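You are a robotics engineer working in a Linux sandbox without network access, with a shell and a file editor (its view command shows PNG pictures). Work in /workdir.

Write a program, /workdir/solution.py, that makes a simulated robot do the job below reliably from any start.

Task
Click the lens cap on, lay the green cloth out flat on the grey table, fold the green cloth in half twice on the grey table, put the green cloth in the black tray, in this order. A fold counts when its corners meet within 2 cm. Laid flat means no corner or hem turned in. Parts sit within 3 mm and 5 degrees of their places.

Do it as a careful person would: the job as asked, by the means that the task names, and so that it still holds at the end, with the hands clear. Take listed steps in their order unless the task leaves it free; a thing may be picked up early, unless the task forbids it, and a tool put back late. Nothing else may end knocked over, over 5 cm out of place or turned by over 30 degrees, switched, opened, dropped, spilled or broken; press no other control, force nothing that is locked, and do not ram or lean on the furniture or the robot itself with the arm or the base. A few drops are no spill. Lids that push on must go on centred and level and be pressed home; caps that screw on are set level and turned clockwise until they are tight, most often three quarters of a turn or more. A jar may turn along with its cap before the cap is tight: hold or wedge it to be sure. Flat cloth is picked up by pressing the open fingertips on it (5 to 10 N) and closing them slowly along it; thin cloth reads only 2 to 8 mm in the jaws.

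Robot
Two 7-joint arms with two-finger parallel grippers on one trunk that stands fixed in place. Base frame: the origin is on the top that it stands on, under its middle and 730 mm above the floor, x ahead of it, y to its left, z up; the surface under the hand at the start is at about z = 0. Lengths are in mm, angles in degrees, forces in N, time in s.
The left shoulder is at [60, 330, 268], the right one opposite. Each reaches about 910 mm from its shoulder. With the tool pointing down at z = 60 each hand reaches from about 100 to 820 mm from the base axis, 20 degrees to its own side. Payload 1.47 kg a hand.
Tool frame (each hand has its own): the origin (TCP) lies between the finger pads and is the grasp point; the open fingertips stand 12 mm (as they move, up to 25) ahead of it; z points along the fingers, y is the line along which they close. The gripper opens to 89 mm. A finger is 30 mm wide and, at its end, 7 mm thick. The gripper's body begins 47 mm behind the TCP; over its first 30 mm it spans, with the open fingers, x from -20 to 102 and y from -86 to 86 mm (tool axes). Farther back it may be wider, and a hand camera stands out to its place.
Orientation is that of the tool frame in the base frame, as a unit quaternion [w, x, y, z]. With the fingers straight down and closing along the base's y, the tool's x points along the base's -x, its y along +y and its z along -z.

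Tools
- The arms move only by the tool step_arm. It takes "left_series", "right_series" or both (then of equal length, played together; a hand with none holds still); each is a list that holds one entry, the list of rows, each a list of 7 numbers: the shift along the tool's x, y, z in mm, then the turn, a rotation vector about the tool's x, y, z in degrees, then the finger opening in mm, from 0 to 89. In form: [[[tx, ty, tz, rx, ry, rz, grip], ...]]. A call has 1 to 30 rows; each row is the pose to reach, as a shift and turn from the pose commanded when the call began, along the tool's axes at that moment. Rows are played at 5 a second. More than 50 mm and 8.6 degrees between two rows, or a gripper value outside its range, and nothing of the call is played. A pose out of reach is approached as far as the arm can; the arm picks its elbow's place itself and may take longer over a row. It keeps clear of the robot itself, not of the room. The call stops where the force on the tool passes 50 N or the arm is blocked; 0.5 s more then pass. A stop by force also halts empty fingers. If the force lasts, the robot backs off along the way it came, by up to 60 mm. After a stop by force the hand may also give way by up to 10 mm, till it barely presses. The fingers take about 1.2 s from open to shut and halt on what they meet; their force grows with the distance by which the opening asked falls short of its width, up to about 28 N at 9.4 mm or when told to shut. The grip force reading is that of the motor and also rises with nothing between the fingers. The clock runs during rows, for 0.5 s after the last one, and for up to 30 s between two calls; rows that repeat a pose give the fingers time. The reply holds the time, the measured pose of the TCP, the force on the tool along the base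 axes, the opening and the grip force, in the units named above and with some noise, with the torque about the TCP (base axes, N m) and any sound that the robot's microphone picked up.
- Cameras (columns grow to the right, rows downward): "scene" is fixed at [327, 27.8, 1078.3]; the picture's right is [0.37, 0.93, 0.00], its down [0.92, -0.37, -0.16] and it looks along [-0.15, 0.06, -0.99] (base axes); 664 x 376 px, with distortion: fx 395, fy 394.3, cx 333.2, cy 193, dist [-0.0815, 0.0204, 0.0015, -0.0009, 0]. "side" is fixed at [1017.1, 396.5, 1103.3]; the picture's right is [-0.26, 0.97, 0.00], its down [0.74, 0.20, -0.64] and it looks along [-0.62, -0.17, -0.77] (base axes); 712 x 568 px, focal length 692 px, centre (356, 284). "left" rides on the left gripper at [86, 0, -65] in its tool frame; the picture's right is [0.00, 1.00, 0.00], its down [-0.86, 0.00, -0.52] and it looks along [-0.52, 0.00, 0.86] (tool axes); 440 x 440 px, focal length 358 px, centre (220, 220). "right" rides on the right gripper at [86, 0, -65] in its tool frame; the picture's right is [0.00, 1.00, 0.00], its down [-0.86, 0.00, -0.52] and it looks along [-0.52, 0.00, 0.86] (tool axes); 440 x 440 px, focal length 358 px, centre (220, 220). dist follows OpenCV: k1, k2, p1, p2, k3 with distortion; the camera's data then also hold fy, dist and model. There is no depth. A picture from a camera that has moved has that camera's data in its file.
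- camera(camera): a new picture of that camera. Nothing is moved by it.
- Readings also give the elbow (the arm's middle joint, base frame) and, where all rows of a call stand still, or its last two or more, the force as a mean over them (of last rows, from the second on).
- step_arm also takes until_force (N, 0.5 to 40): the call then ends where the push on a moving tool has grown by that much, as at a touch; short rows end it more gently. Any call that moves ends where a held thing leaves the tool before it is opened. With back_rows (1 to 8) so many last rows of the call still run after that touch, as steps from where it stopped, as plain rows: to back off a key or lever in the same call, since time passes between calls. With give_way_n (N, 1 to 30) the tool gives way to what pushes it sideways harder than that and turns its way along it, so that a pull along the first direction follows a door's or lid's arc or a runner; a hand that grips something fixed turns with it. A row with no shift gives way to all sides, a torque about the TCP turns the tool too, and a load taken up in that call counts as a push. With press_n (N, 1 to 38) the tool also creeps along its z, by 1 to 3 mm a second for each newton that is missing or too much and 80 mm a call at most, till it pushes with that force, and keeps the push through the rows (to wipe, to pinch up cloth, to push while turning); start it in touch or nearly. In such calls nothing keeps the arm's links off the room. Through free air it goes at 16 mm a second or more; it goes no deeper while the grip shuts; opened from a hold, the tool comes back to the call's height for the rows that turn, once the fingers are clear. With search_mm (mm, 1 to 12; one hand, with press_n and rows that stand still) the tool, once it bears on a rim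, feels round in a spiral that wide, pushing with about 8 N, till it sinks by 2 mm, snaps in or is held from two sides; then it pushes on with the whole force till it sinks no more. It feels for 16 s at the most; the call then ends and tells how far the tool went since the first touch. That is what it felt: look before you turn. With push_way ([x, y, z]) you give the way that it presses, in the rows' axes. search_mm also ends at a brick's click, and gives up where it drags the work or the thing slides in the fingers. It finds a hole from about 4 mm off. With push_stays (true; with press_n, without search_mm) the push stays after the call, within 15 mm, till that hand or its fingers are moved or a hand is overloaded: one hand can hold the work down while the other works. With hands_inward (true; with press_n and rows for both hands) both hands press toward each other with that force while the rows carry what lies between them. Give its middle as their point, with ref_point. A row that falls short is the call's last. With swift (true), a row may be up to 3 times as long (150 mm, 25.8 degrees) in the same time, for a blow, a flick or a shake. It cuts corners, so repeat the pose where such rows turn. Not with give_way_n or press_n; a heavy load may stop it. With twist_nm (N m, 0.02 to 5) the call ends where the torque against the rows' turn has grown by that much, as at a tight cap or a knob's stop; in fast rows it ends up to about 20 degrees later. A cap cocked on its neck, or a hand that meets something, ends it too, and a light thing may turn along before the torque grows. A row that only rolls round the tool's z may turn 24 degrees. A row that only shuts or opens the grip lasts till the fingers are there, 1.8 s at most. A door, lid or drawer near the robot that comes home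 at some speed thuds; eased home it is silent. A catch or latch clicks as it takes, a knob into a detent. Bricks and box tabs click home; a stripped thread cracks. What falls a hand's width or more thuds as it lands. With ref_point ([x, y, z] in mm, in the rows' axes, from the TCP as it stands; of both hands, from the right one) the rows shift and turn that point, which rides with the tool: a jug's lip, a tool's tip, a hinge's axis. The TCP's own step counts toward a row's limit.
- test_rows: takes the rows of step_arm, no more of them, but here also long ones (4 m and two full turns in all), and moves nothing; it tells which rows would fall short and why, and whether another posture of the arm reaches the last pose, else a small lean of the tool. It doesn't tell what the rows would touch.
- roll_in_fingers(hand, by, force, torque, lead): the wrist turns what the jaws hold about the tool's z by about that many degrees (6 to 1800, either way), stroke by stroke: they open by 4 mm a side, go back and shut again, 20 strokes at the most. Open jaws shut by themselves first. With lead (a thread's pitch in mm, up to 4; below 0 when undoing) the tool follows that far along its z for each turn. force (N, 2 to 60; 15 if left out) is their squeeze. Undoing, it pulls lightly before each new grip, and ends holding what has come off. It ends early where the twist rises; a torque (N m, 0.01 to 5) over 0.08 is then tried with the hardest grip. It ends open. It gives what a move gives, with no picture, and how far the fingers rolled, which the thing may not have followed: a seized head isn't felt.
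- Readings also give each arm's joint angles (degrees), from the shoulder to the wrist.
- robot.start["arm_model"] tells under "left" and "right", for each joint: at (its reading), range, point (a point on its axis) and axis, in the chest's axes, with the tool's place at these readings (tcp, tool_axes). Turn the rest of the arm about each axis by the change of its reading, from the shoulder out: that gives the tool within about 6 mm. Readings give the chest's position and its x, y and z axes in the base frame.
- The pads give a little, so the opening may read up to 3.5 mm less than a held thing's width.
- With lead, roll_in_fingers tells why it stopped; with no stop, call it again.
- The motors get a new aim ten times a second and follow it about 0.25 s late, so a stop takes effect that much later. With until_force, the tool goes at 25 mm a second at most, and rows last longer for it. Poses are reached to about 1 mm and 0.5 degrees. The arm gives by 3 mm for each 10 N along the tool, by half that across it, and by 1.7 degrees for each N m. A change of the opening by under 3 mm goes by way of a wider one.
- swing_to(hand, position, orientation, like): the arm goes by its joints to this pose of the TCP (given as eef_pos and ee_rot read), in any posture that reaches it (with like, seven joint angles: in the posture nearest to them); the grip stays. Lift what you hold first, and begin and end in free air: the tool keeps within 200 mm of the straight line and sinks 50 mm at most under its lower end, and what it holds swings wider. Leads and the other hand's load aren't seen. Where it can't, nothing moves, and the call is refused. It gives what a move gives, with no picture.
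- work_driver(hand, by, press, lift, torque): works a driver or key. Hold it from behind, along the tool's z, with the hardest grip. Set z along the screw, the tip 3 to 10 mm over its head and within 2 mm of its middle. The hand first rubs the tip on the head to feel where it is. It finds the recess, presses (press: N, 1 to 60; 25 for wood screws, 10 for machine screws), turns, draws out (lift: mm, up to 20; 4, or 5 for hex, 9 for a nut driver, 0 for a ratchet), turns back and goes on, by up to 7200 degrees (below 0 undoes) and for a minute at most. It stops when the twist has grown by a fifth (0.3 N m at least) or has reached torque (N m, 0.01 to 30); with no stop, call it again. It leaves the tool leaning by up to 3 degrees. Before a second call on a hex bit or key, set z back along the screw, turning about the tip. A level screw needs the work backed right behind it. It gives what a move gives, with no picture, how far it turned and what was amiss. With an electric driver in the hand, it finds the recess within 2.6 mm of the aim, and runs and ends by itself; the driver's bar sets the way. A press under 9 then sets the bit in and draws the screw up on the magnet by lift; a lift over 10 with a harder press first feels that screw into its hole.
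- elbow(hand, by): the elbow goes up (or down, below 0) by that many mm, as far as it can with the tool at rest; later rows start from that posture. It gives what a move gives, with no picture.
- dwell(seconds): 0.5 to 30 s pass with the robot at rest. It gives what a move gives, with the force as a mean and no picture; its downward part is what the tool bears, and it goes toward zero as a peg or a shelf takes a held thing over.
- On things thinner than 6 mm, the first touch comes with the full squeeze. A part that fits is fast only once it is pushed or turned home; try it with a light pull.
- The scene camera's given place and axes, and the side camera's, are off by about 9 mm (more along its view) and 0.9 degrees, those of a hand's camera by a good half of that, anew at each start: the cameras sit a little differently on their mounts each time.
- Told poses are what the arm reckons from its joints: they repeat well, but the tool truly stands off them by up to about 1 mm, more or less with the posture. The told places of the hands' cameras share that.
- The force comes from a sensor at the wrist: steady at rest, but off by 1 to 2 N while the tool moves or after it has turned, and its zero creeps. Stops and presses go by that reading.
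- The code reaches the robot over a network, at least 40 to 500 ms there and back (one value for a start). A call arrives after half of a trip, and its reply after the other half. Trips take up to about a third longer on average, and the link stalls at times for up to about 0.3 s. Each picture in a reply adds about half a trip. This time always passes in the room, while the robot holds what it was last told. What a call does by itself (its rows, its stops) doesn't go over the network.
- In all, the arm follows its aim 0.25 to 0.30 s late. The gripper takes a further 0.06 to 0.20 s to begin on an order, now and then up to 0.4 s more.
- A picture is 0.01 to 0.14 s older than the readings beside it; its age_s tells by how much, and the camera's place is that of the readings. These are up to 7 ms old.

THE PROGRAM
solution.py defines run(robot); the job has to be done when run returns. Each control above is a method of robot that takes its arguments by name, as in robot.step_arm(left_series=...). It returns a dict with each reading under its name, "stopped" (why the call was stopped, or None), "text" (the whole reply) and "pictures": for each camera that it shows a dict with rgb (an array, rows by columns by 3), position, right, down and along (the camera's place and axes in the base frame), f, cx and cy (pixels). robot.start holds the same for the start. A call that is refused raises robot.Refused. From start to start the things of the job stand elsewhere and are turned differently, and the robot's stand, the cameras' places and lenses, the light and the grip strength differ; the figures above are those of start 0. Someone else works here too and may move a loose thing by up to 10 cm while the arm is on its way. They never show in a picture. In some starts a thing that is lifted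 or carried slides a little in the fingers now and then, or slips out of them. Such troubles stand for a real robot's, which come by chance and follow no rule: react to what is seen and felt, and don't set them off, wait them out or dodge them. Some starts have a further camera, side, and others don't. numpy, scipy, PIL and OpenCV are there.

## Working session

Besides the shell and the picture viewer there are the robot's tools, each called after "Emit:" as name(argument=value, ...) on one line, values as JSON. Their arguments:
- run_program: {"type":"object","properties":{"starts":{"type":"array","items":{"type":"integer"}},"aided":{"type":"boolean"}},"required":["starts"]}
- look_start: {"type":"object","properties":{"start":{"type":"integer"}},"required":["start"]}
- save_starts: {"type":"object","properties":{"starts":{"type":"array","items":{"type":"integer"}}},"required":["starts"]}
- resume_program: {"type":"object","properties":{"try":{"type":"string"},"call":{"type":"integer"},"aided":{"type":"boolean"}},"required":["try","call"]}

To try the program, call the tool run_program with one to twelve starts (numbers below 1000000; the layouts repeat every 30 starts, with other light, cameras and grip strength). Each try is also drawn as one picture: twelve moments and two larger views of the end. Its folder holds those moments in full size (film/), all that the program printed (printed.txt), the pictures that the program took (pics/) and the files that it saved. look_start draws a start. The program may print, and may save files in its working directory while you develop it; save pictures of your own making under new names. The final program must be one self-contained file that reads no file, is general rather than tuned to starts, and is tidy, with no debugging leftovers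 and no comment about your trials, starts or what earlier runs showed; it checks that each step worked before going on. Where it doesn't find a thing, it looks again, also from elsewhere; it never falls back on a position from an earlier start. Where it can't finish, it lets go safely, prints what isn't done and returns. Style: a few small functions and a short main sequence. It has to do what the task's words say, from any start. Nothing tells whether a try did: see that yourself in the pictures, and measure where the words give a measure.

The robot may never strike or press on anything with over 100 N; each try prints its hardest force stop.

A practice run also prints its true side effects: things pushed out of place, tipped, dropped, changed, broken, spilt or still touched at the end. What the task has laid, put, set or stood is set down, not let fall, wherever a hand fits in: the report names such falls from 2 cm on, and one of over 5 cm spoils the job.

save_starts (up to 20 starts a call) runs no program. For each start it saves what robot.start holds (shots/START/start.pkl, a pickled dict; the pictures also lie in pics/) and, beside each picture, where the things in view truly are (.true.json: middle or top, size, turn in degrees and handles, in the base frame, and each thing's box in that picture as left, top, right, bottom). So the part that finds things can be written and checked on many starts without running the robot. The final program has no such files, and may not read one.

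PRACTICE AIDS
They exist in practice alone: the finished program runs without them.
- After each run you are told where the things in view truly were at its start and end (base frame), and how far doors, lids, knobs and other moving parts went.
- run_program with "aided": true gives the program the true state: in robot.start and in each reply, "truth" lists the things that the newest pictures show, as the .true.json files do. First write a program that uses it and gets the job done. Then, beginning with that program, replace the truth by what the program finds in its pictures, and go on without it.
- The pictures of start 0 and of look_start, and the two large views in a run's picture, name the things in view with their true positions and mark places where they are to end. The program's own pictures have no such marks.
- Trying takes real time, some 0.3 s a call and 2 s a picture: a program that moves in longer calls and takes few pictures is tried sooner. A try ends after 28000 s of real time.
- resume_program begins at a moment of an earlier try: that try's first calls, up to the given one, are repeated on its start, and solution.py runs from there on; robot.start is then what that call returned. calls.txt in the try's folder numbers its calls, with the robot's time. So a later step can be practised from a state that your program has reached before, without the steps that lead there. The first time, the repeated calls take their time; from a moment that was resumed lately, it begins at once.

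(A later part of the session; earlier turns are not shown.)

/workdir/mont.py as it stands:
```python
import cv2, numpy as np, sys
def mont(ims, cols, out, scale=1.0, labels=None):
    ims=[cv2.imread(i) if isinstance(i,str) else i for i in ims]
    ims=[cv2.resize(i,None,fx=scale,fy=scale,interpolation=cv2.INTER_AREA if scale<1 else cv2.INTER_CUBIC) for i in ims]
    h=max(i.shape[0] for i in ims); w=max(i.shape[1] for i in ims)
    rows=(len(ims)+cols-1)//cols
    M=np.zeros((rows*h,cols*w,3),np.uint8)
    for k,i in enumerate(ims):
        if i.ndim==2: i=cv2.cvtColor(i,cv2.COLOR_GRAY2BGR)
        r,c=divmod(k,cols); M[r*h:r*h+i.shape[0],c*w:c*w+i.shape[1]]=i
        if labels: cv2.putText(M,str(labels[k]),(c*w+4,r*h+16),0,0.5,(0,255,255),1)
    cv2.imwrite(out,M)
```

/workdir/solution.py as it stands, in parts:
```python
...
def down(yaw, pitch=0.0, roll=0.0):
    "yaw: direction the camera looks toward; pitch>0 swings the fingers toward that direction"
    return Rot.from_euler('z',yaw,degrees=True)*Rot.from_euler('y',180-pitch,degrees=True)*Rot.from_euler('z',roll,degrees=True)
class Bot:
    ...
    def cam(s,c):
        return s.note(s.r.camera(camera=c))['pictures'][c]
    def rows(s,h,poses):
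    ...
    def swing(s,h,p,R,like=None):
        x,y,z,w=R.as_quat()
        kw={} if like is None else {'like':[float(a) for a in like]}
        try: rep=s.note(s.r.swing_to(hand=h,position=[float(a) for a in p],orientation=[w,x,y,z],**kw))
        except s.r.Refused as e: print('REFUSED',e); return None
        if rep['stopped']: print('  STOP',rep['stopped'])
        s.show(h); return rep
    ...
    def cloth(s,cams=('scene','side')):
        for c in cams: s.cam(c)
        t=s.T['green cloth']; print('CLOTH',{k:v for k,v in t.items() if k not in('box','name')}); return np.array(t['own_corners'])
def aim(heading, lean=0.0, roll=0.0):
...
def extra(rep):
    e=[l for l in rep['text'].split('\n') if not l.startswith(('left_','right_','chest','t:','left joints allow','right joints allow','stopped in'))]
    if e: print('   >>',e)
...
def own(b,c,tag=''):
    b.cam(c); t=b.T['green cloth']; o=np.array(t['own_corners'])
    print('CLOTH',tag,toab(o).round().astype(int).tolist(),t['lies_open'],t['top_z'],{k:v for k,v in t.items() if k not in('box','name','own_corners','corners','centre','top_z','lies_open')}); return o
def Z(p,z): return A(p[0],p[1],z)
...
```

View /workdir/v/a.png

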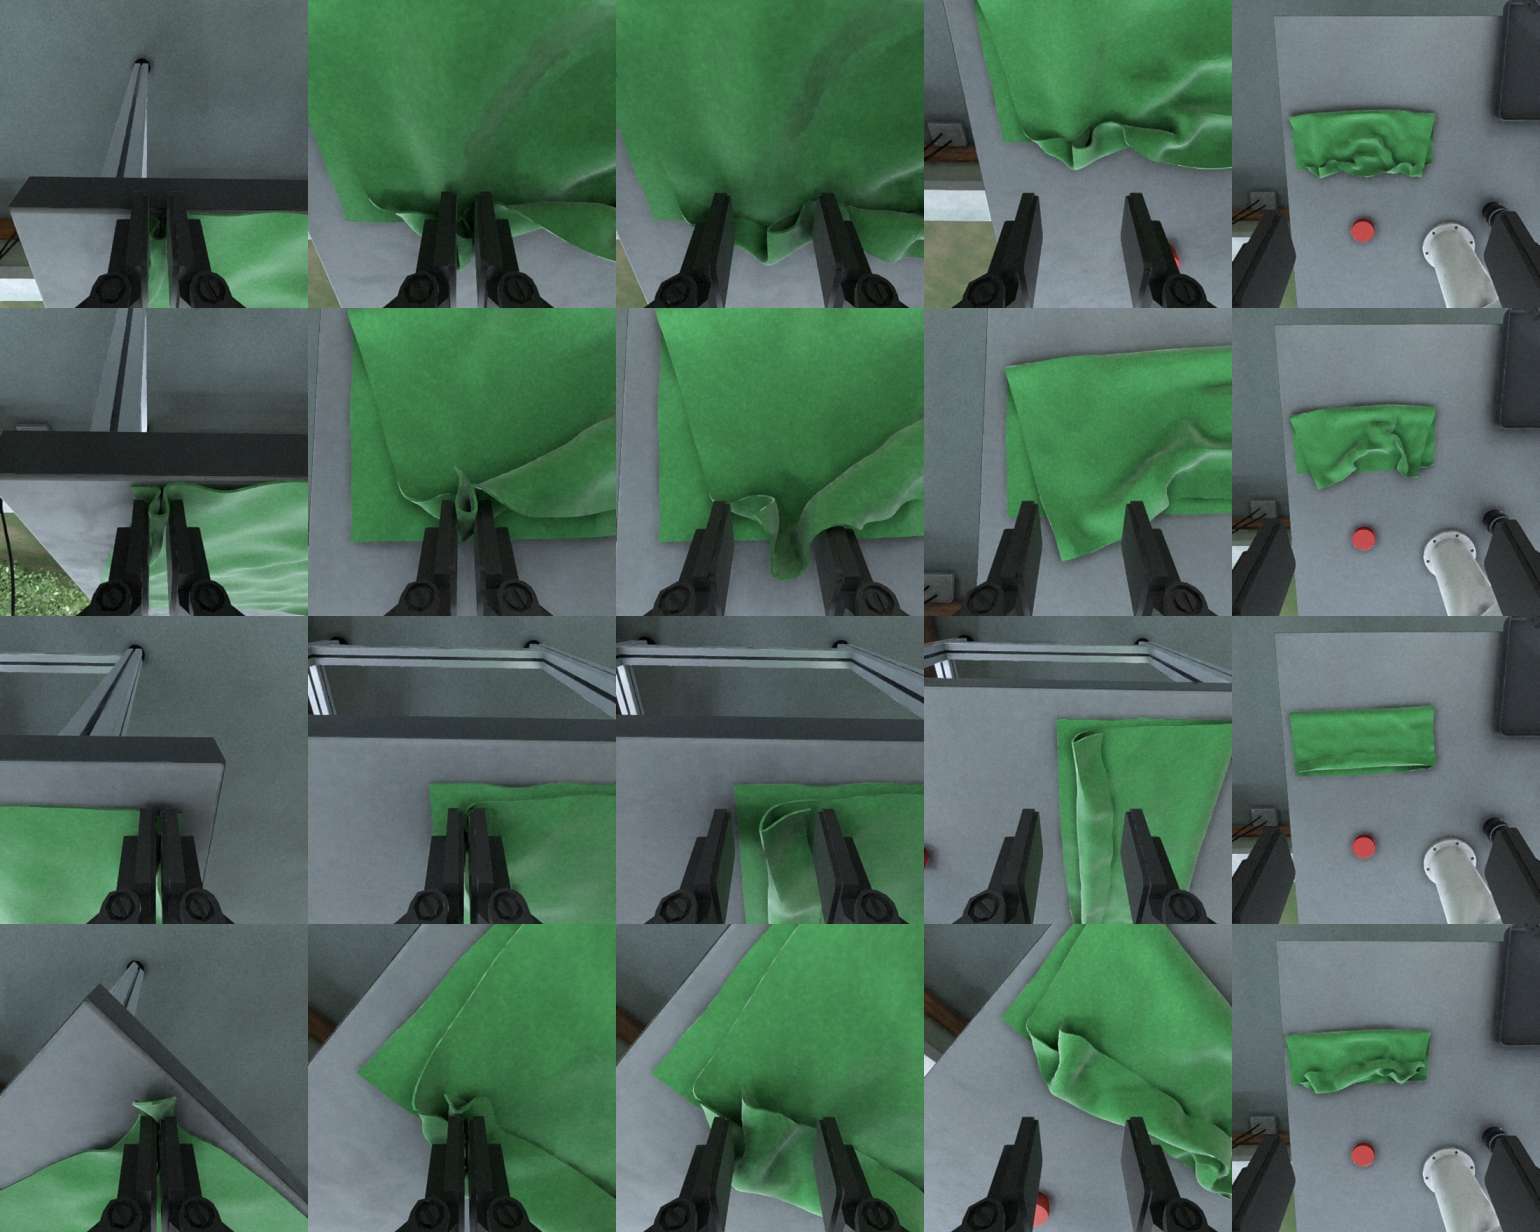

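```bash
cd /workdir; mkdir -p src; cat > src/a_rig.py <<'E'
"""Cap the lens, then spread the green cloth, fold it twice and put it in the tray.

All places are in the table frame: the base frame turned about z until x runs along the
table's long edge, toward the end with the tray. Lengths in mm, angles in degrees.
"""
from collections import namedtuple

import cv2
import numpy as np
from scipy import ndimage, optimize
from scipy.spatial.transform import Rotation

LEFT, RIGHT = HANDS = ("left", "right")
OPEN, SHUT = 89.0, 0.0
TIP = 24.5                    # fingertips ahead of the TCP when nearly shut
REACH = 705.0                 # from the shoulder, with the tool upright near the table
CLOTH = 310.0                 # side of the square cloth
PINCH = 50.0                  # opening with which cloth is pinched up
TRAY = np.array([280.0, 240.0, 30.0])
CAP_RADIUS, CAP_HEIGHT = 27.5, 16.0
LENS_RADIUS, LENS_HEIGHT = 28.0, 60.0

Pose = namedtuple("Pose", "place turn grip", defaults=(None, None, None))


class Setback(Exception):
    """A step did not work out."""


# ---------------------------------------------------------------- geometry

def unit(angle):
    return np.array([np.cos(np.radians(angle)), np.sin(np.radians(angle))])


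def bearing(vector):
    return np.degrees(np.arctan2(vector[1], vector[0]))


def length(vectors):
    return np.linalg.norm(vectors, axis=-1)


def wrap(angle, period=360.0):
    return (angle + period / 2) % period - period / 2


def at(point, height):
    return np.array([point[0], point[1], height], float)


def aim(heading, lean=0.0):
    """Tool pointing down, its camera on the side `heading`, the fingers swung that way by `lean`."""
    return Rotation.from_euler("ZYX", [heading, -lean, 180], degrees=True)


# ---------------------------------------------------------------- the robot

class Rig:
    """The robot and its newest readings, in the table frame."""

    def __init__(self, robot, table_yaw):
        self.robot = robot
        self.state = dict(robot.start)
        self.frame = Rotation.from_euler("z", -table_yaw, degrees=True)
        self.grip = {hand: min(OPEN, self.gap(hand)) for hand in HANDS}
        self.shoulder = {hand: self.frame.apply([60, side * 330, 0])[:2]
                         for hand, side in zip(HANDS, (1, -1))}

    def call(self, tool, **arguments):
        reply = getattr(self.robot, tool)(**arguments)
        self.state.update(reply)
        return reply

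    def place(self, hand):
        return self.frame.apply(self.state[hand + "_eef_pos"])

    def turn(self, hand):
        return self.frame * Rotation.from_quat(np.roll(self.state[hand + "_ee_rot"], -1))

    def gap(self, hand):
        return self.state[hand + "_finger_gap"]

    def holds(self, hand):
        return self.gap(hand) > max(0.6, self.grip[hand])

    def look(self, camera):
        return View(self.call("camera", camera=camera)["pictures"][camera], self.frame)

    def rows(self, hand, poses):
        place, back = self.place(hand), self.turn(hand).inv()
        return [np.r_[back.apply(pose.place - place), (back * pose.turn).as_rotvec(degrees=True),
                      np.clip(pose.grip, SHUT, OPEN)].tolist() for pose in poses]

    def sample(self, paths, step, least):
        """Cut the hands' waypoints into rows, so that the hands pass their waypoints together."""
        last = {hand: Pose(self.place(hand), self.turn(hand), self.grip[hand]) for hand in paths}
        poses = {hand: [] for hand in paths}
        for waypoints in zip(*paths.values()):
            goal = {hand: Pose(*(old if new is None else new for old, new in zip(last[hand], pose)))
                    for hand, pose in zip(paths, waypoints)}
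            spin = {hand: (last[hand].turn.inv() * goal[hand].turn).as_rotvec() for hand in paths}
            count = int(np.ceil(max(least, *(length(goal[h].place - last[h].place) / step for h in paths),
                                    *(np.degrees(length(spin[h])) / 7.5 for h in paths))))
            for hand in paths:
                a, b = last[hand], goal[hand]
                poses[hand] += [Pose(a.place + t * (b.place - a.place),
                                     a.turn * Rotation.from_rotvec(t * spin[hand]),
                                     a.grip + t * (b.grip - a.grip)) for t in np.arange(1, count + 1) / count]
            last = goal
        return poses

    def move(self, paths, step=45.0, least=1, **options):
        """Take each hand through its waypoints; tells whether all arrived."""
        poses = self.sample(paths, step, least)
        while True:
            reply = self.call("step_arm", **options,
                              **{hand + "_series": [self.rows(hand, poses[hand][:30])] for hand in poses})
            reached = {hand: poses[hand][:30][-1] for hand in poses}
            self.grip.update({hand: pose.grip for hand, pose in reached.items()})
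            if reply["stopped"]:
                return False
            rest = {hand: poses[hand][30:] for hand in poses}
            if not all(rest.values()):
                return all(length(self.place(hand) - pose.place) < 8 for hand, pose in reached.items())
            poses = self.sample(rest, 49.0, 1)

    def go(self, hand, place=None, turn=None, grip=None, **options):
        return self.move({hand: [Pose(place, turn, grip)]}, **options)

    def rise(self, height, hands=HANDS):
        low = [hand for hand in hands if self.place(hand)[2] < height - 5]
        if low:
            self.move({hand: [Pose(at(self.place(hand), height))] for hand in low})

    def swing(self, hand, place, turn):
        """Go to a pose in free air by the joints, ending elbow up with the wrist mid-range."""
        back = self.frame.inv()
        facing = bearing(back.apply(at(place[:2] - self.shoulder[hand], 0)))
        like = [facing if hand == RIGHT else -facing, -20, 0, 120, 0, 80, 0]
        self.call("swing_to", hand=hand, position=back.apply(place).tolist(), like=[float(a) for a in like],
                  orientation=np.roll((back * turn).as_quat(), 1).tolist())


E
cat > src/b_see.py <<'E'
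# ---------------------------------------------------------------- pictures

CAMERA_PLACE = np.array([86.0, 0.0, -65.0])     # of a hand's camera, in its tool frame


class View:
    """A picture with its camera's geometry."""

    def __init__(self, picture, frame):
        self.rgb = np.asarray(picture["rgb"], np.float32)
        self.place = frame.apply(picture["position"])
        self.axes = frame.apply([picture[key] for key in ("right", "down", "along")])
        self.focal = np.array([picture["f"], picture.get("fy", picture["f"])])
        self.centre = np.array([picture["cx"], picture["cy"]]) - 0.5
        self.dist = np.asarray(picture.get("dist", np.zeros(5)), float)

    def project(self, points):
        local = (points - self.place) @ self.axes.T
        x, y = np.moveaxis(local[..., :2] / np.maximum(local[..., 2:], 1.0), -1, 0)
        k1, k2, p1, p2, k3 = self.dist
        r = np.minimum(x * x + y * y, 2.5)
        bulge = 1 + r * (k1 + r * (k2 + r * k3))
        return self.centre + self.focal * np.stack([x * bulge + 2 * p1 * x * y + p2 * (r + 2 * x * x),
                                                    y * bulge + 2 * p2 * x * y + p1 * (r + 2 * y * y)], -1)

    def colours(self, points):
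        """The colours seen at a 2-d array of points; NaN outside the picture."""
        pixels = self.project(points).astype(np.float32)
        return cv2.remap(self.rgb, pixels[..., 0], pixels[..., 1], cv2.INTER_LINEAR, borderValue=(np.nan,) * 3)


def grid(low, high, height, pitch=1.0):
    """Points of a level plane, as an array indexed [y, x]."""
    x, y = np.meshgrid(np.arange(low[0], high[0], pitch), np.arange(low[1], high[1], pitch))
    return np.stack([x, y, np.full(x.shape, height)], -1)


def viewpoint(target, distance, heading, slant=0.0):
    """The pose that shows `target` clear of the fingers, the line of sight swung by `slant` to `heading`."""
    turn = aim(heading, 19 + slant)
    sight = aim(heading, slant).apply([0, 0, 1])
    return Pose(target - distance * sight - turn.apply(CAMERA_PLACE), turn, OPEN)


def is_green(rgb):
    red, green, blue = np.moveaxis(rgb, -1, 0)
    return (green > 1.3 * red + 3) & (green > 1.2 * blue + 3)


def largest_outline(mask):
    outlines, _ = cv2.findContours(mask.astype(np.uint8), cv2.RETR_EXTERNAL, cv2.CHAIN_APPROX_NONE)
    return max(outlines, key=cv2.contourArea)[:, 0] if outlines else None


class Cloth:
    """The cloth's outline on the table, as one picture shows it."""

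    def __init__(self, view, low, high, height=2.0):
        self.origin = np.array(low, float)
        self.image = view.colours(grid(low, high, height))
        mask = ndimage.binary_opening(is_green(cv2.GaussianBlur(self.image, (0, 0), 0.8)))
        pixels = largest_outline(ndimage.binary_closing(mask, iterations=2))
        if pixels is None or cv2.contourArea(pixels) < 4000:
            raise Setback("the cloth is not in sight")
        if cv2.contourArea(pixels, oriented=True) < 0:
            pixels = pixels[::-1].copy()
        self.mask = cv2.fillPoly(np.zeros(mask.shape, np.float32), [pixels], 1.0)
        self.outline = pixels + self.origin         # runs anticlockwise
        self.spread = self.mask.sum() / CLOTH ** 2
        bends = cv2.approxPolyDP(pixels, 4, True)[:, 0]
        self.bends = sorted({int(np.argmin(length(pixels - bend))) for bend in bends})

    def cover(self, points):
        pixels = np.moveaxis(points - self.origin, -1, 0)[::-1]
        return ndimage.map_coordinates(self.mask, pixels, order=1)

    def stretch(self, first, last):
        """The outline from one index on to another."""
        count = len(self.outline)
        return self.outline[np.arange(first, first + (last - first) % count + 1) % count]

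    def angle(self, index, reach):
        """The inner angle at a point of the outline, between the points `reach` away from it."""
        arms = np.roll(self.outline, -index, 0) - self.outline[index]
        far = arms[length(arms) >= reach]
        return (bearing(far[-1]) - bearing(far[0])) % 360

    def squareness(self, index):
        """1 at a crisp right angle, falling to 0 for other shapes."""
        return np.exp(-((self.angle(index, 45) - 91) / 16) ** 2 - ((self.angle(index, 14) - 96) / 25) ** 2)

    def quadrangle(self):
        """Corners of the four straight sides that fit the outline best, anticlockwise."""
        corners = cv2.boxPoints(cv2.minAreaRect(self.outline.astype(np.float32))).astype(float)
        for _ in range(3):
            sides = np.roll(corners, -1, 0) - corners
            offsets = self.outline[:, None] - corners
            share = (offsets * sides).sum(-1) / length(sides) ** 2
            nearest = np.argmin(length(offsets - np.clip(share, 0, 1)[..., None] * sides), 1)
            lines = []
            for k in range(4):
                points = self.outline[(nearest == k) & (abs(share[:, k] - 0.5) < 0.46)]
                if len(points) < 10:
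                    return corners
                dx, dy, x, y = cv2.fitLine(points.astype(np.float32), cv2.DIST_HUBER, 0, 0.01, 0.01).ravel()
                lines.append([dy, -dx, dx * y - dy * x])
            meets = np.cross(np.roll(lines, 1, 0), lines)
            if abs(meets[:, 2]).min() < 0.5:
                return corners
            corners = meets[:, :2] / meets[:, 2:]
        return corners

    def flaws(self):
        """Of the quadrangle: its sides, how far each corner is cut off, how far the outline strays."""
        corners = self.quadrangle()
        cut = length(self.outline[:, None] - corners).min(0)
        shape = corners.astype(np.float32)
        stray = max(abs(cv2.pointPolygonTest(shape, point.tolist(), True)) for point in self.outline)
        return length(np.roll(corners, -1, 0) - corners), cut, stray

    def is_flat(self):
        sides, cut, stray = self.flaws()
        return self.spread > 0.94 and sides.min() > 0.955 * CLOTH and cut.max() < 9 and stray < 9


E
cat > src/d_cloth.py <<'E'
# ---------------------------------------------------------------- handling the cloth

def survey(rig, room):
    """Look down on the work area with the left hand's camera, the right hand out of the way."""
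    rig.rise(130)
    middle = np.array([room.end - 235, room.edge + 175, 0])
    rig.move({LEFT: [viewpoint(middle, 580, -90)],
              RIGHT: [Pose(np.array([110, room.edge + 30, 200]), aim(-45), OPEN)]})
    return Cloth(rig.look(LEFT), middle[:2] - (380, 260), middle[:2] + (320, 330))


def fingertips(point, height, turn, grip=None):
    """The pose that has the shut fingertips at that height over the point."""
    return Pose(at(point, height) - turn.apply([0, 0, TIP]), turn, grip)


def pinch(rig, holds, floor=0.0, opening=PINCH, draw=0.0):
    """Press the open fingertips on the cloth at each hand's (point, turn) and close them along it.

    While they close, two hands move toward each other by `draw` each.
    """
    middle = np.mean([point for point, _ in holds.values()], 0)
    tilt = {hand: 15 * abs(turn.apply([1, 0, 0])[2]) for hand, (_, turn) in holds.items()}
    if not rig.move({hand: [fingertips(point, 110, turn, opening)] for hand, (point, turn) in holds.items()}):
        raise Setback("the hands can't get over the cloth")
    rig.move({hand: [fingertips(point, floor + tilt[hand] + 3, turn)] for hand, (point, turn) in holds.items()},
             step=30)
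    rig.move({hand: [Pose()] for hand in holds}, least=3, press_n=7)
    rig.move({hand: [Pose(rig.place(hand) + at(draw * unit(bearing(middle - point)), 0), grip=SHUT)]
              for hand, (point, _) in holds.items()}, least=6 if draw else 3, press_n=7)
    rig.move({hand: [Pose(rig.place(hand) + (0, 0, 35))] for hand in holds}, step=15)
    if not all(rig.holds(hand) for hand in holds):
        raise Setback("the fingers came up without the cloth")


def carry(rig, paths, step=40.0):
    """Move with the cloth in hand, and make sure that it is still there."""
    rig.move(paths, step)
    if not all(rig.holds(hand) for hand in paths):
        raise Setback("the cloth slipped from the fingers")


def laying_curve(hang):
    """(advance, height) of the hands that lays cloth of that hanging length, its lower hem trailing."""
    lying = np.array([0.03, 0.1, 0.25, 0.45, 0.65, 0.85]) * hang
    pull, free = 0.4 * lying, hang - lying
    return np.r_[[[0, hang + 8]],
                 np.c_[15 + lying + pull * np.arcsinh(free / pull), np.hypot(free, pull) - pull + 0.03 * lying],
                 [[15 + hang, 9]]]


def abreast(waypoints):
    """Paths for both hands from (middle, span, line's bearing, height, lean) of the line between them."""
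    return {hand: [fingertips(np.array(middle) + side * span / 2 * unit(line), height, aim(line - 90, lean))
                   for middle, span, line, height, lean in waypoints]
            for hand, side in zip(HANDS, (1, -1))}


def let_go(rig, shifts, opening=PINCH):
    rig.move({hand: [Pose(rig.place(hand) + at(shift, 0), grip=opening)] for hand, shift in shifts.items()},
             least=4)
    rig.rise(130, shifts)


def pinch_point(cloth, room, near, line, opening=PINCH):
    """The point closest to `near` where both fingertips, closing along `line`, land on supported cloth."""
    points = near + grid((-90, -90), (91, 91), 0, 2)[..., :2].reshape(-1, 2)
    axes = np.array([unit(line), unit(line + 90)])
    width = np.linspace(-14, 14, 15)
    good = np.ones(len(points), bool)
    for offset in (-opening / 2 - 7, -opening / 2, opening / 2, opening / 2 + 7):
        tip = points[:, None] + np.c_[np.full(15, offset), width] @ axes
        good &= (cloth.cover(tip) * (room.margin(tip) > 0)).mean(1) > 0.62
    if not good.any():
        return None
    return points[good][np.argmin(length(points[good] - near))]


def assign_hands(rig, cloth, room, first, second):
    """Pinch points for the two hands near two places of the outline, or None if they are out of reach."""
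    line = bearing(second - first)
    points = [pinch_point(cloth, room, place, line) for place in (first, second)]
    if points[0] is None or points[1] is None or length(points[0] - points[1]) < 165:
        return None
    across = unit(bearing(rig.shoulder[LEFT] - rig.shoulder[RIGHT]) - 10)
    right, left = sorted(points, key=lambda point: point @ across)
    if length(right - rig.shoulder[RIGHT]) > REACH or not 215 < length(left - rig.shoulder[LEFT]) < REACH:
        return None
    return {LEFT: left, RIGHT: right}


def hem_choices(cloth, held_side):
    """(merit, start, end) of the stretches of the outline that look like a free hem."""
    choices = []
    for first in cloth.bends:
        for last in cloth.bends:
            points = cloth.stretch(first, last)
            chord = points[-1] - points[0]
            if not 200 < length(chord) < 1.06 * CLOTH:
                continue
            outward = unit(bearing(chord) - 90)
            bow = abs((points - points[0]) @ outward).max()
            ends = sorted([cloth.squareness(first), cloth.squareness(last)])
            merit = length(chord) / CLOTH + ends[1] + 0.6 * ends[0] - bow / 40
            if outward @ held_side > 0.8:
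                merit -= 0.8
            if bow < 45:
                choices.append((merit, points[0], points[-1]))
    return choices


def far_choices(cloth, random):
    """(merit, one, other) of pairs of outer points that lie far apart."""
    hull = cv2.convexHull(cloth.outline[cloth.bends].astype(np.float32))[:, 0].astype(float)
    return [(length(a - b) / CLOTH + random.uniform(0, 0.15), a, b)
            for k, a in enumerate(hull) for b in hull[:k]]


def choose_holds(rig, cloth, room, held_side, stuck, random):
    """Where the hands take the cloth next, and whether that is by both ends of a whole hem."""
    hems = [] if stuck else [choice for choice in hem_choices(cloth, held_side) if choice[0] > 0.7]
    for choices in (hems, far_choices(cloth, random)):
        for merit, first, second in sorted(choices, key=lambda choice: -choice[0])[:12]:
            points = assign_hands(rig, cloth, room, first, second)
            if points:
                DEBUG(cloth, points, f"{'hem' if choices is hems else 'far'} {merit:.2f} {length(first - second):.0f}")
                return points, choices is hems and length(first - second) > 0.93 * CLOTH
    DEBUG(cloth, {}, "none")
    return None, False


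def lift_taut(rig, room, points):
    """Pinch the cloth at two points, lift it and draw it taut along the table; gives the hands' span."""
    middle, chord = (points[LEFT] + points[RIGHT]) / 2, points[LEFT] - points[RIGHT]
    line = wrap(bearing(chord) - 35) + 35
    draw = np.clip((length(chord) - 160) / 2, 1, 22)
    pinch(rig, {hand: (points[hand], aim(line - 90)) for hand in HANDS}, draw=draw)
    span = length(chord) - 2 * draw - 8
    station = np.array([room.end - 235, room.edge + 130])
    carry(rig, abreast([(middle + t * (station - middle), span, (1 - t) * line, 120 + 250 * t ** 0.5, 15 * t)
                        for t in np.linspace(0.1, 1, 6)]))
    rig.move(abreast([(station, max(span + 10, 370), 0, 370, 15)]), until_force=2)
    return length(rig.place(LEFT) - rig.place(RIGHT)) - 4


def draw_in(rig, room, span, depth):
    """Lower the hanging cloth beside the table and draw it in over the edge."""
    x, y = room.free_patch(span + 64, depth)
    outside, stop = room.edge - 30, y + depth / 2 - 5
    carry(rig, abreast([((x, outside), span, 0, 390, 25), ((x, outside), span, 0, 150, 10),
                        ((x, room.edge + 20), span, 0, 70, 0), ((x, stop - 60), span, 0, 35, 0),
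                        ((x, stop), span, 0, 9, 0)]), step=32)


def lay_out(rig, room, span):
    """Lay the cloth, which hangs by a whole hem, down toward the table's edge."""
    x, y = room.free_patch(CLOTH, CLOTH)
    curve = laying_curve(CLOTH - 25)
    start = y - CLOTH / 2 + 5 + curve[-1, 0] + 15
    curve[1:, 0] += 15
    carry(rig, abreast([((x, start - advance), span, 0, height, -height / 15) for advance, height in curve]), step=32)


def drag_out(rig, room):
    """Lay the cloth that hangs in one hand down lengthwise along the table."""
    hand = LEFT if rig.holds(LEFT) else RIGHT
    y, far = room.edge + 160, room.end - (70 if hand == LEFT else 210)
    heading = -45 if hand == LEFT else 0
    rig.move({hand: [fingertips(rig.place(hand), 330, aim(heading, 20)), fingertips((far, y), 330, aim(heading, 30)),
                     fingertips((room.end - 380, y), 30, aim(heading))]}, step=35)
    let_go(rig, {hand: (0, 0)}, OPEN)


def set_down(rig, room):
    """After a setback: lay down whatever the hands still hold, and open them."""
    holding = [hand for hand in HANDS if rig.holds(hand) and rig.grip[hand] == SHUT and rig.place(hand)[2] > 90]
    for hand in HANDS:
        if hand not in holding[:1]:
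            rig.go(hand, grip=PINCH)
    if holding:
        other = RIGHT if holding[0] == LEFT else LEFT
        rig.rise(130, [other])
        rig.go(other, at(rig.shoulder[other] + (300, 0), 300), aim(-45))
        drag_out(rig, room)


def spread_cloth(rig, room, rounds=9):
    """Lift the cloth by two points and lay it down, again and again, until it lies flat."""
    random = np.random.default_rng(0)
    held_side, history = np.zeros(2), []
    for _ in range(rounds):
        cloth = survey(rig, room)
        if cloth.is_flat() and room.margin(cloth.outline).min() > -3:
            DEBUG(cloth, {}, "flat")
            return cloth
        history.append(cloth.spread)
        stuck = len(history) > 2 and max(history[-2:]) < min(history[-3] + 0.05, 0.7)
        if stuck:
            history.clear()
        points, whole_hem = choose_holds(rig, cloth, room, held_side, stuck, random)
        try:
            if points is None:
                point = pinch_point(cloth, room, cloth.outline[np.argmax(cloth.outline[:, 0])], 0)
                pinch(rig, {LEFT: (point, aim(-90))})
                drag_out(rig, room)
                held_side = np.zeros(2)
                continue
            inward = unit(bearing(points[LEFT] - points[RIGHT]) + 90) @ (cloth.outline.mean(0) - points[LEFT]) > 0
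            span = lift_taut(rig, room, points)
            outward = whole_hem and inward and cloth.spread > 0.7 and abs(span - (CLOTH - 85)) < 30
            LOG('span', round(span), 'whole', whole_hem, 'inward', inward, 'outward', outward)
            if outward:
                lay_out(rig, room, span)
            else:
                draw_in(rig, room, span, min(CLOTH, CLOTH ** 2 / (span + 64)))
            let_go(rig, {LEFT: (22, 0), RIGHT: (-22, 0)})
            held_side = np.array([0, -1 if outward else 1])
        except Setback as setback:
            print("Trying again:", setback)
            set_down(rig, room)
    DEBUG(survey(rig, room), {}, "last")
    raise Setback("the cloth would not lie flat")


def fold(rig, points, turns, start, way):
    """Pinch the fold line at both ends, lift until the halves hang together, and lay them down."""
    pinch(rig, {hand: (points[hand], turns[hand]) for hand in HANDS})
    middle, chord = (points[LEFT] + points[RIGHT]) / 2, points[LEFT] - points[RIGHT]
    square = Rotation.from_euler("z", wrap(way + 90 - bearing(chord), 180), degrees=True)
    hang = CLOTH / 2 - PINCH / 2 + 4
    paths = {}
    for hand in HANDS:
        arm = square.apply(at(points[hand] - middle, 0))[:2]
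        paths[hand] = [fingertips(points[hand], hang + 30, turns[hand]),
                       fingertips(start + arm, hang + 25, square * turns[hand])]
        paths[hand] += [fingertips(start + arm + advance * unit(way), height, square * turns[hand])
                        for advance, height in laying_curve(hang) + np.c_[[0] + [30] * 7, [0] * 8]]
    carry(rig, {hand: path[:2] for hand, path in paths.items()}, step=20)
    PEEK(rig, 'hung')
    carry(rig, {hand: path[2:] for hand, path in paths.items()}, step=20)
    PEEK(rig, 'laid')
    let_go(rig, {hand: 28 * unit(way) for hand in HANDS}, 36)


def side_middles(cloth, way):
    """The middles of the outline's two sides that face along and against `way`."""
    corners = cloth.quadrangle()
    middles = (corners + np.roll(corners, -1, 0)) / 2
    k = np.argmax(middles @ unit(way))
    return middles[k], middles[k - 2]


def fold_twice(rig, room, cloth):
    left, right = side_middles(cloth, 0)
    line = bearing(left - right)
    points = {LEFT: left - 8 * unit(line), RIGHT: right + 8 * unit(line)}
    fold(rig, points, {hand: aim(line) for hand in HANDS}, np.array([room.end - 230, room.edge + 15]), 90)
    cloth = survey(rig, room)
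    DEBUG(cloth, {}, "fold1")
    left, right = side_middles(cloth, 90)
    line = bearing(left - right)
    points = {LEFT: left - 20 * unit(line), RIGHT: right + 20 * unit(line)}
    fold(rig, points, {LEFT: aim(line - 180, 18), RIGHT: aim(line - 180, -18)},
         np.array([room.end - 165, room.edge + 130]), 180)
    cloth = survey(rig, room)
    DEBUG(cloth, {}, "fold2")
    return cloth


def put_in_tray(rig, room, cloth, tray):
    crease, hems = side_middles(cloth, 180)
    line = bearing(hems - crease)
    pinch(rig, {RIGHT: (crease + 10 * unit(line), aim(line))}, floor=4)
    hang = CLOTH / 2 - 15
    curve = laying_curve(hang) + np.c_[[0] + [30] * 7, [4] * 8]
    start = tray + (curve[-1, 0] - CLOTH / 4 + 20, 0)
    carry(rig, {RIGHT: [fingertips(crease, hang + 60, aim(0)), fingertips(start, hang + 60, aim(0))]}, step=20)
    PEEK(rig, 'hung')
    carry(rig, {RIGHT: [fingertips(start - (advance, 0), height, aim(0)) for advance, height in curve]}, step=20)
    let_go(rig, {RIGHT: (0, 0)})
    rig.move({RIGHT: [viewpoint(at(tray, 5), 400, 0)]})
    DEBUG(Cloth(rig.look(RIGHT), tray - 200, tray + 200, 8), {}, "tray")


E
cat > src/c_room.py <<'E'
class Room:
    """What is known of the table and the things that stand on it."""

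    def __init__(self, edge, end):
        self.edge, self.end = edge, end     # y of the long edge, x of the end
        self.lens = None
        self.tray = None

    def margin(self, points):
        """How far points lie inside the table's edge and end."""
        return np.minimum(points[..., 1] - self.edge, self.end - points[..., 0])

    def free_patch(self, width, depth):
        """The middle of a patch of that size that keeps clear of the lens, the tray and the edges."""
        middles = grid((250, self.edge), (self.end, self.edge + 300), 0, 3)[..., :2].reshape(-1, 2)
        half = np.array([width, depth]) / 2
        clear = np.min([self.margin(middles + half * (1, -1)),
                        length(np.maximum(abs(middles - self.lens) - half, 0)) - LENS_RADIUS - 20,
                        middles[:, 0] - half[0] - (self.tray[0] + TRAY[0] / 2) - 25], 0)
        handy = length(middles - (self.end - 250, self.edge + half[1]))
        return middles[np.argmax(np.minimum(clear, 20) - 0.02 * handy)]


E
cat > src/dev.py <<'E'

# ======== practice wrapper
import builtins, pickle, time, traceback
def LOG(*a):
    with open('log.txt','a') as f: builtins.print('#',*a,file=f)
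def _w(s):
    with open('log.txt','a') as f: f.write(s+'\n')
print=LOG
_F=Rotation.from_euler('z',-45,degrees=True)
class Spy:
    def __init__(s,r):
        s.r=r; s.start=r.start; s.Refused=r.Refused; s.T={}; s.n=0; s.t0=time.time(); s.see(r.start); s.pic=None
        global SPY; SPY=s
    def see(s,rep):
        for x in rep.get('truth') or []: s.T[x['name']]=x
    def own(s):
        t=s.T.get('green cloth')
        return (_F.apply(t['own_corners']).round().astype(int).tolist(),t['lies_open'],t['top_z']) if t else None
    def __getattr__(s,name):
        def f(**kw):
            try: rep=getattr(s.r,name)(**kw)
            except s.r.Refused as e:
                _w(f'REFUSED {name} {e}'); raise
            s.n+=1; s.see(rep)
            opt={k:v for k,v in kw.items() if not k.endswith('series') and k not in('position','orientation','like')}
            hs=[h for h in HANDS if h+'_series' in kw or kw.get('hand')==h]
            if name=='camera':
                s.pic=rep['pictures'][kw['camera']]; _w(f"{s.n} cam {kw['camera']}")
                p=dict(s.pic); p['rgb']=cv2.imencode('.png',np.asarray(p['rgb']))[1]
                pickle.dump((p,dict(s.T),{k:v for k,v in s.last.items() if k not in('pictures','truth','text')}),open(f"p{s.n:03d}_{kw['camera']}.pkl",'wb'))
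            elif name!='test_rows':
                s.last=rep
                for h in hs: _w(f"{s.n} [{time.time()-s.t0:.0f}s t={rep['t']}] {h} {_F.apply(rep[h+'_eef_pos']).round(1).tolist()} F {rep[h+'_wrist_force']} gap {rep[h+'_finger_gap']} {rep[h+'_finger_force']} q {np.round(rep[h+'_joint angles']).astype(int).tolist()} {opt or ''}")
            e=[l for l in rep['text'].split('\n') if not l.startswith(('left_','right_','chest','t:','left joints allow','right joints allow','taken','stops so far','hardest press'))]
            if e: _w(f'{s.n}  >> '+' | '.join(e).replace("the force on the tool changed by as much as was asked; the commanded pose now lies on the row's line, as far along as the tool got","felt"))
            return rep
        return f
def DEBUG(cloth,points,tag):
    o=SPY.own(); fl=cloth.flaws()
    im=np.nan_to_num(cloth.image)[...,::-1].astype(np.uint8).copy()
    P=lambda p: tuple(np.round(np.array(p[:2])-cloth.origin).astype(int).tolist())
    for h,p in points.items(): cv2.circle(im,P(p),9,(255,0,0) if h==LEFT else (0,0,255),2)
    d=''
    if o:
        for c in o[0]: cv2.circle(im,P(c),6,(0,255,255),1)
        c=np.array(o[0],float)
        if tag.startswith(('fold','tray')): d=np.sort([length(c[i]-c[j]) for i in range(4) for j in range(i)]).round().astype(int).tolist()
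    im=im[::-1].copy()
    cv2.putText(im,f'{SPY.n} {tag} {cloth.spread:.2f}',(60,im.shape[0]-12),0,1.0,(0,255,255),2)
    cv2.imwrite(f'd{SPY.n:03d}.jpg',im)
    _w(f'CLOTH {SPY.n} {tag} sp {cloth.spread:.2f} sides {fl[0].round().astype(int).tolist()} cut {fl[1].max():.0f} stray {fl[2]:.0f} | {o} {d}')
def PEEK(rig,tag):
    if SPY.T:
        rig.look('side'); _w(f'PEEK {SPY.n} {tag} {SPY.own()}')
_run=run
def run(robot):
    s=Spy(robot); s.last=robot.start
    try: _run(s)
    except Exception: LOG('CRASH',traceback.format_exc())
E
cat > ex/m7.py <<'E'
def true_room(rig):
    room=Room(-325.0,655.0); T=SPY.T
    room.lens=rig.frame.apply(T['camera lens']['centre'])[:2] if 'camera lens' in T else np.array([300.,100])
    room.tray=np.array([50.,-235]); return room
def clear_true(rig,room):
    T=SPY.T; tray=T.get('black tray') or T['cloth tray']
    rig.swing(RIGHT,np.array([150,-300,250.]),aim(0)); rig.swing(LEFT,np.array([480,-60,330.]),aim(-65))
    cloth=survey(rig,room); DEBUG(cloth,{},'start')
    p=cloth.outline.mean(0)+(-75,0)
    pinch(rig,{LEFT:(p,aim(-90))},floor=12)
    carry(rig,{LEFT:[Pose(at(p,300)),Pose(np.array([500,-120,480.]))]})
    yaw=tray['yaw']-45; tc=rig.frame.apply(tray.get('centre') or tray['top'])[:2]; p=tc+118*unit(yaw-90)-30*unit(yaw)
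    rig.move({RIGHT:[Pose(at(p,110),aim(yaw),30),Pose(at(p,36))]}); rig.go(RIGHT,grip=0)
    rig.move({RIGHT:[Pose(np.array([p[0]-40,-355,36]),aim(0)),Pose(np.array([20,-355,36.]))]},step=30)
    rig.go(RIGHT,grip=30); rig.move({RIGHT:[Pose(np.array([20,-355,80.])),Pose(np.array([60,-330,150.]))]})
    drag_out(rig,room)
def run(robot):
    rig=Rig(robot,45); room=true_room(rig)
    clear_true(rig,room)
    cloth=spread_cloth(rig,room,7)
    cloth=fold_twice(rig,room,cloth)
    put_in_tray(rig,room,cloth,room.tray)
E
cat src/a_rig.py src/b_see.py src/c_room.py src/d_cloth.py ex/m7.py src/dev.py > solution.py
cat > t1.py <<'E'
import json,glob,cv2,numpy as np,time
import solution as S
from mont import mont
def load(f):
    p=json.load(open(f[:-4]+'.json')); p['rgb']=cv2.imread(f)[...,::-1]; return S.View(p,S._F)
class R: shoulder={'left':np.array([276,191.]),'right':np.array([-191,-276.])}
room=S.Room(-325,655); room.lens=np.array([278,-26]); room.tray=np.array([50,-235]); print(room.free_patch(310,310),room.free_patch(430,223))
S.DEBUG=lambda c,p,t: print(t,p)
for d in sorted(glob.glob('runs/006*'))+glob.glob('runs/007*'):
    f=sorted(glob.glob(d+'/pics/*left.png'))[-1]; t=time.time()
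    c=S.Cloth(load(f),(40,-410),(740,180)); print(d,round(c.spread,2),[np.round(x) for x in c.flaws()],c.is_flat())
    S.choose_holds(R,c,room,np.array([0,1]),False,np.random.default_rng(0)); 
print(time.time()-t)
E
python3 t1.py
```

```text
[ 490 -160] [ 436 -208]
runs/006_start0 0.53 [array([264., 481., 240., 106.], dtype=float32), array([ 1., 70., 11., 10.]), np.float64(46.0)] False
hem 1.65 270 {'left': array([328., -22.]), 'right': array([ 311., -231.])}
runs/006_start1 0.32 [array([157., 253.,  67., 339.], dtype=float32), array([58.,  2.,  2.,  7.]), np.float64(30.0)] False
none {}
runs/006_start10 0.33 [array([175., 305., 175., 305.]), array([ 14.,  35., 113.,  30.]), np.float64(88.0)] False
hem 1.19 257 {'left': array([354., -40.]), 'right': array([ 390., -227.])}
runs/006_start13 0.27 [array([326., 141., 159., 133.], dtype=float32), array([19., 29., 12.,  9.]), np.float64(34.0)] False
hem 1.47 275 {'left': array([284., -32.]), 'right': array([ 393., -213.])}
runs/006_start14 0.28 [array([127., 326., 124., 200.], dtype=float32), array([16., 31., 24., 16.]), np.float64(40.0)] False
far 0.98 293 {'left': array([408., -45.]), 'right': array([ 239., -187.])}
runs/006_start15 0.85 [array([294., 317., 234., 297.], dtype=float32), array([1., 8., 4., 2.]), np.float64(13.0)] False
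hem 2.11 311 {'left': array([ 613., -273.]), 'right': array([ 366., -300.])}
runs/006_start17 0.25 [array([170., 197., 233.,  64.], dtype=float32), array([ 5., 20., 21.,  9.]), np.float64(14.0)] False
none {}
runs/006_start2 0.41 [array([239., 294., 239., 294.]), array([  4.,  14., 105.,  84.]), np.float64(119.0)] False
hem 2.02 228 {'left': array([357., -49.]), 'right': array([ 417., -208.])}
runs/006_start4 0.38 [array([238., 152., 332., 163.], dtype=float32), array([18., 18.,  7., 50.]), np.float64(20.0)] False
hem 0.96 260 {'left': array([356., -40.]), 'right': array([ 433., -247.])}
runs/006_start6 0.33 [array([236., 222., 236., 222.]), array([119.,  23.,  16.,  17.]), np.float64(84.0)] False
hem 1.07 219 {'left': array([346., -40.]), 'right': array([ 413., -192.])}
runs/006_start7 0.32 [array([174., 216., 120., 260.], dtype=float32), array([ 7., 22.,  9., 17.]), np.float64(29.0)] False
far 1.09 308 {'left': array([323., -37.]), 'right': array([ 430., -238.])}
runs/006_start9 0.38 [array([250., 155., 114., 286.], dtype=float32), array([21.,  2.,  0.,  1.]), np.float64(60.0)] False
far 1.02 270 {'left': array([624., -40.]), 'right': array([ 468., -175.])}
runs/007_start15 1.01 [array([312., 306., 313., 315.], dtype=float32), array([11.,  5.,  4.,  4.]), np.float64(8.0)] False
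hem 2.00 301 {'left': array([ 598., -319.]), 'right': array([ 361., -316.])}
0.14716458320617676
```

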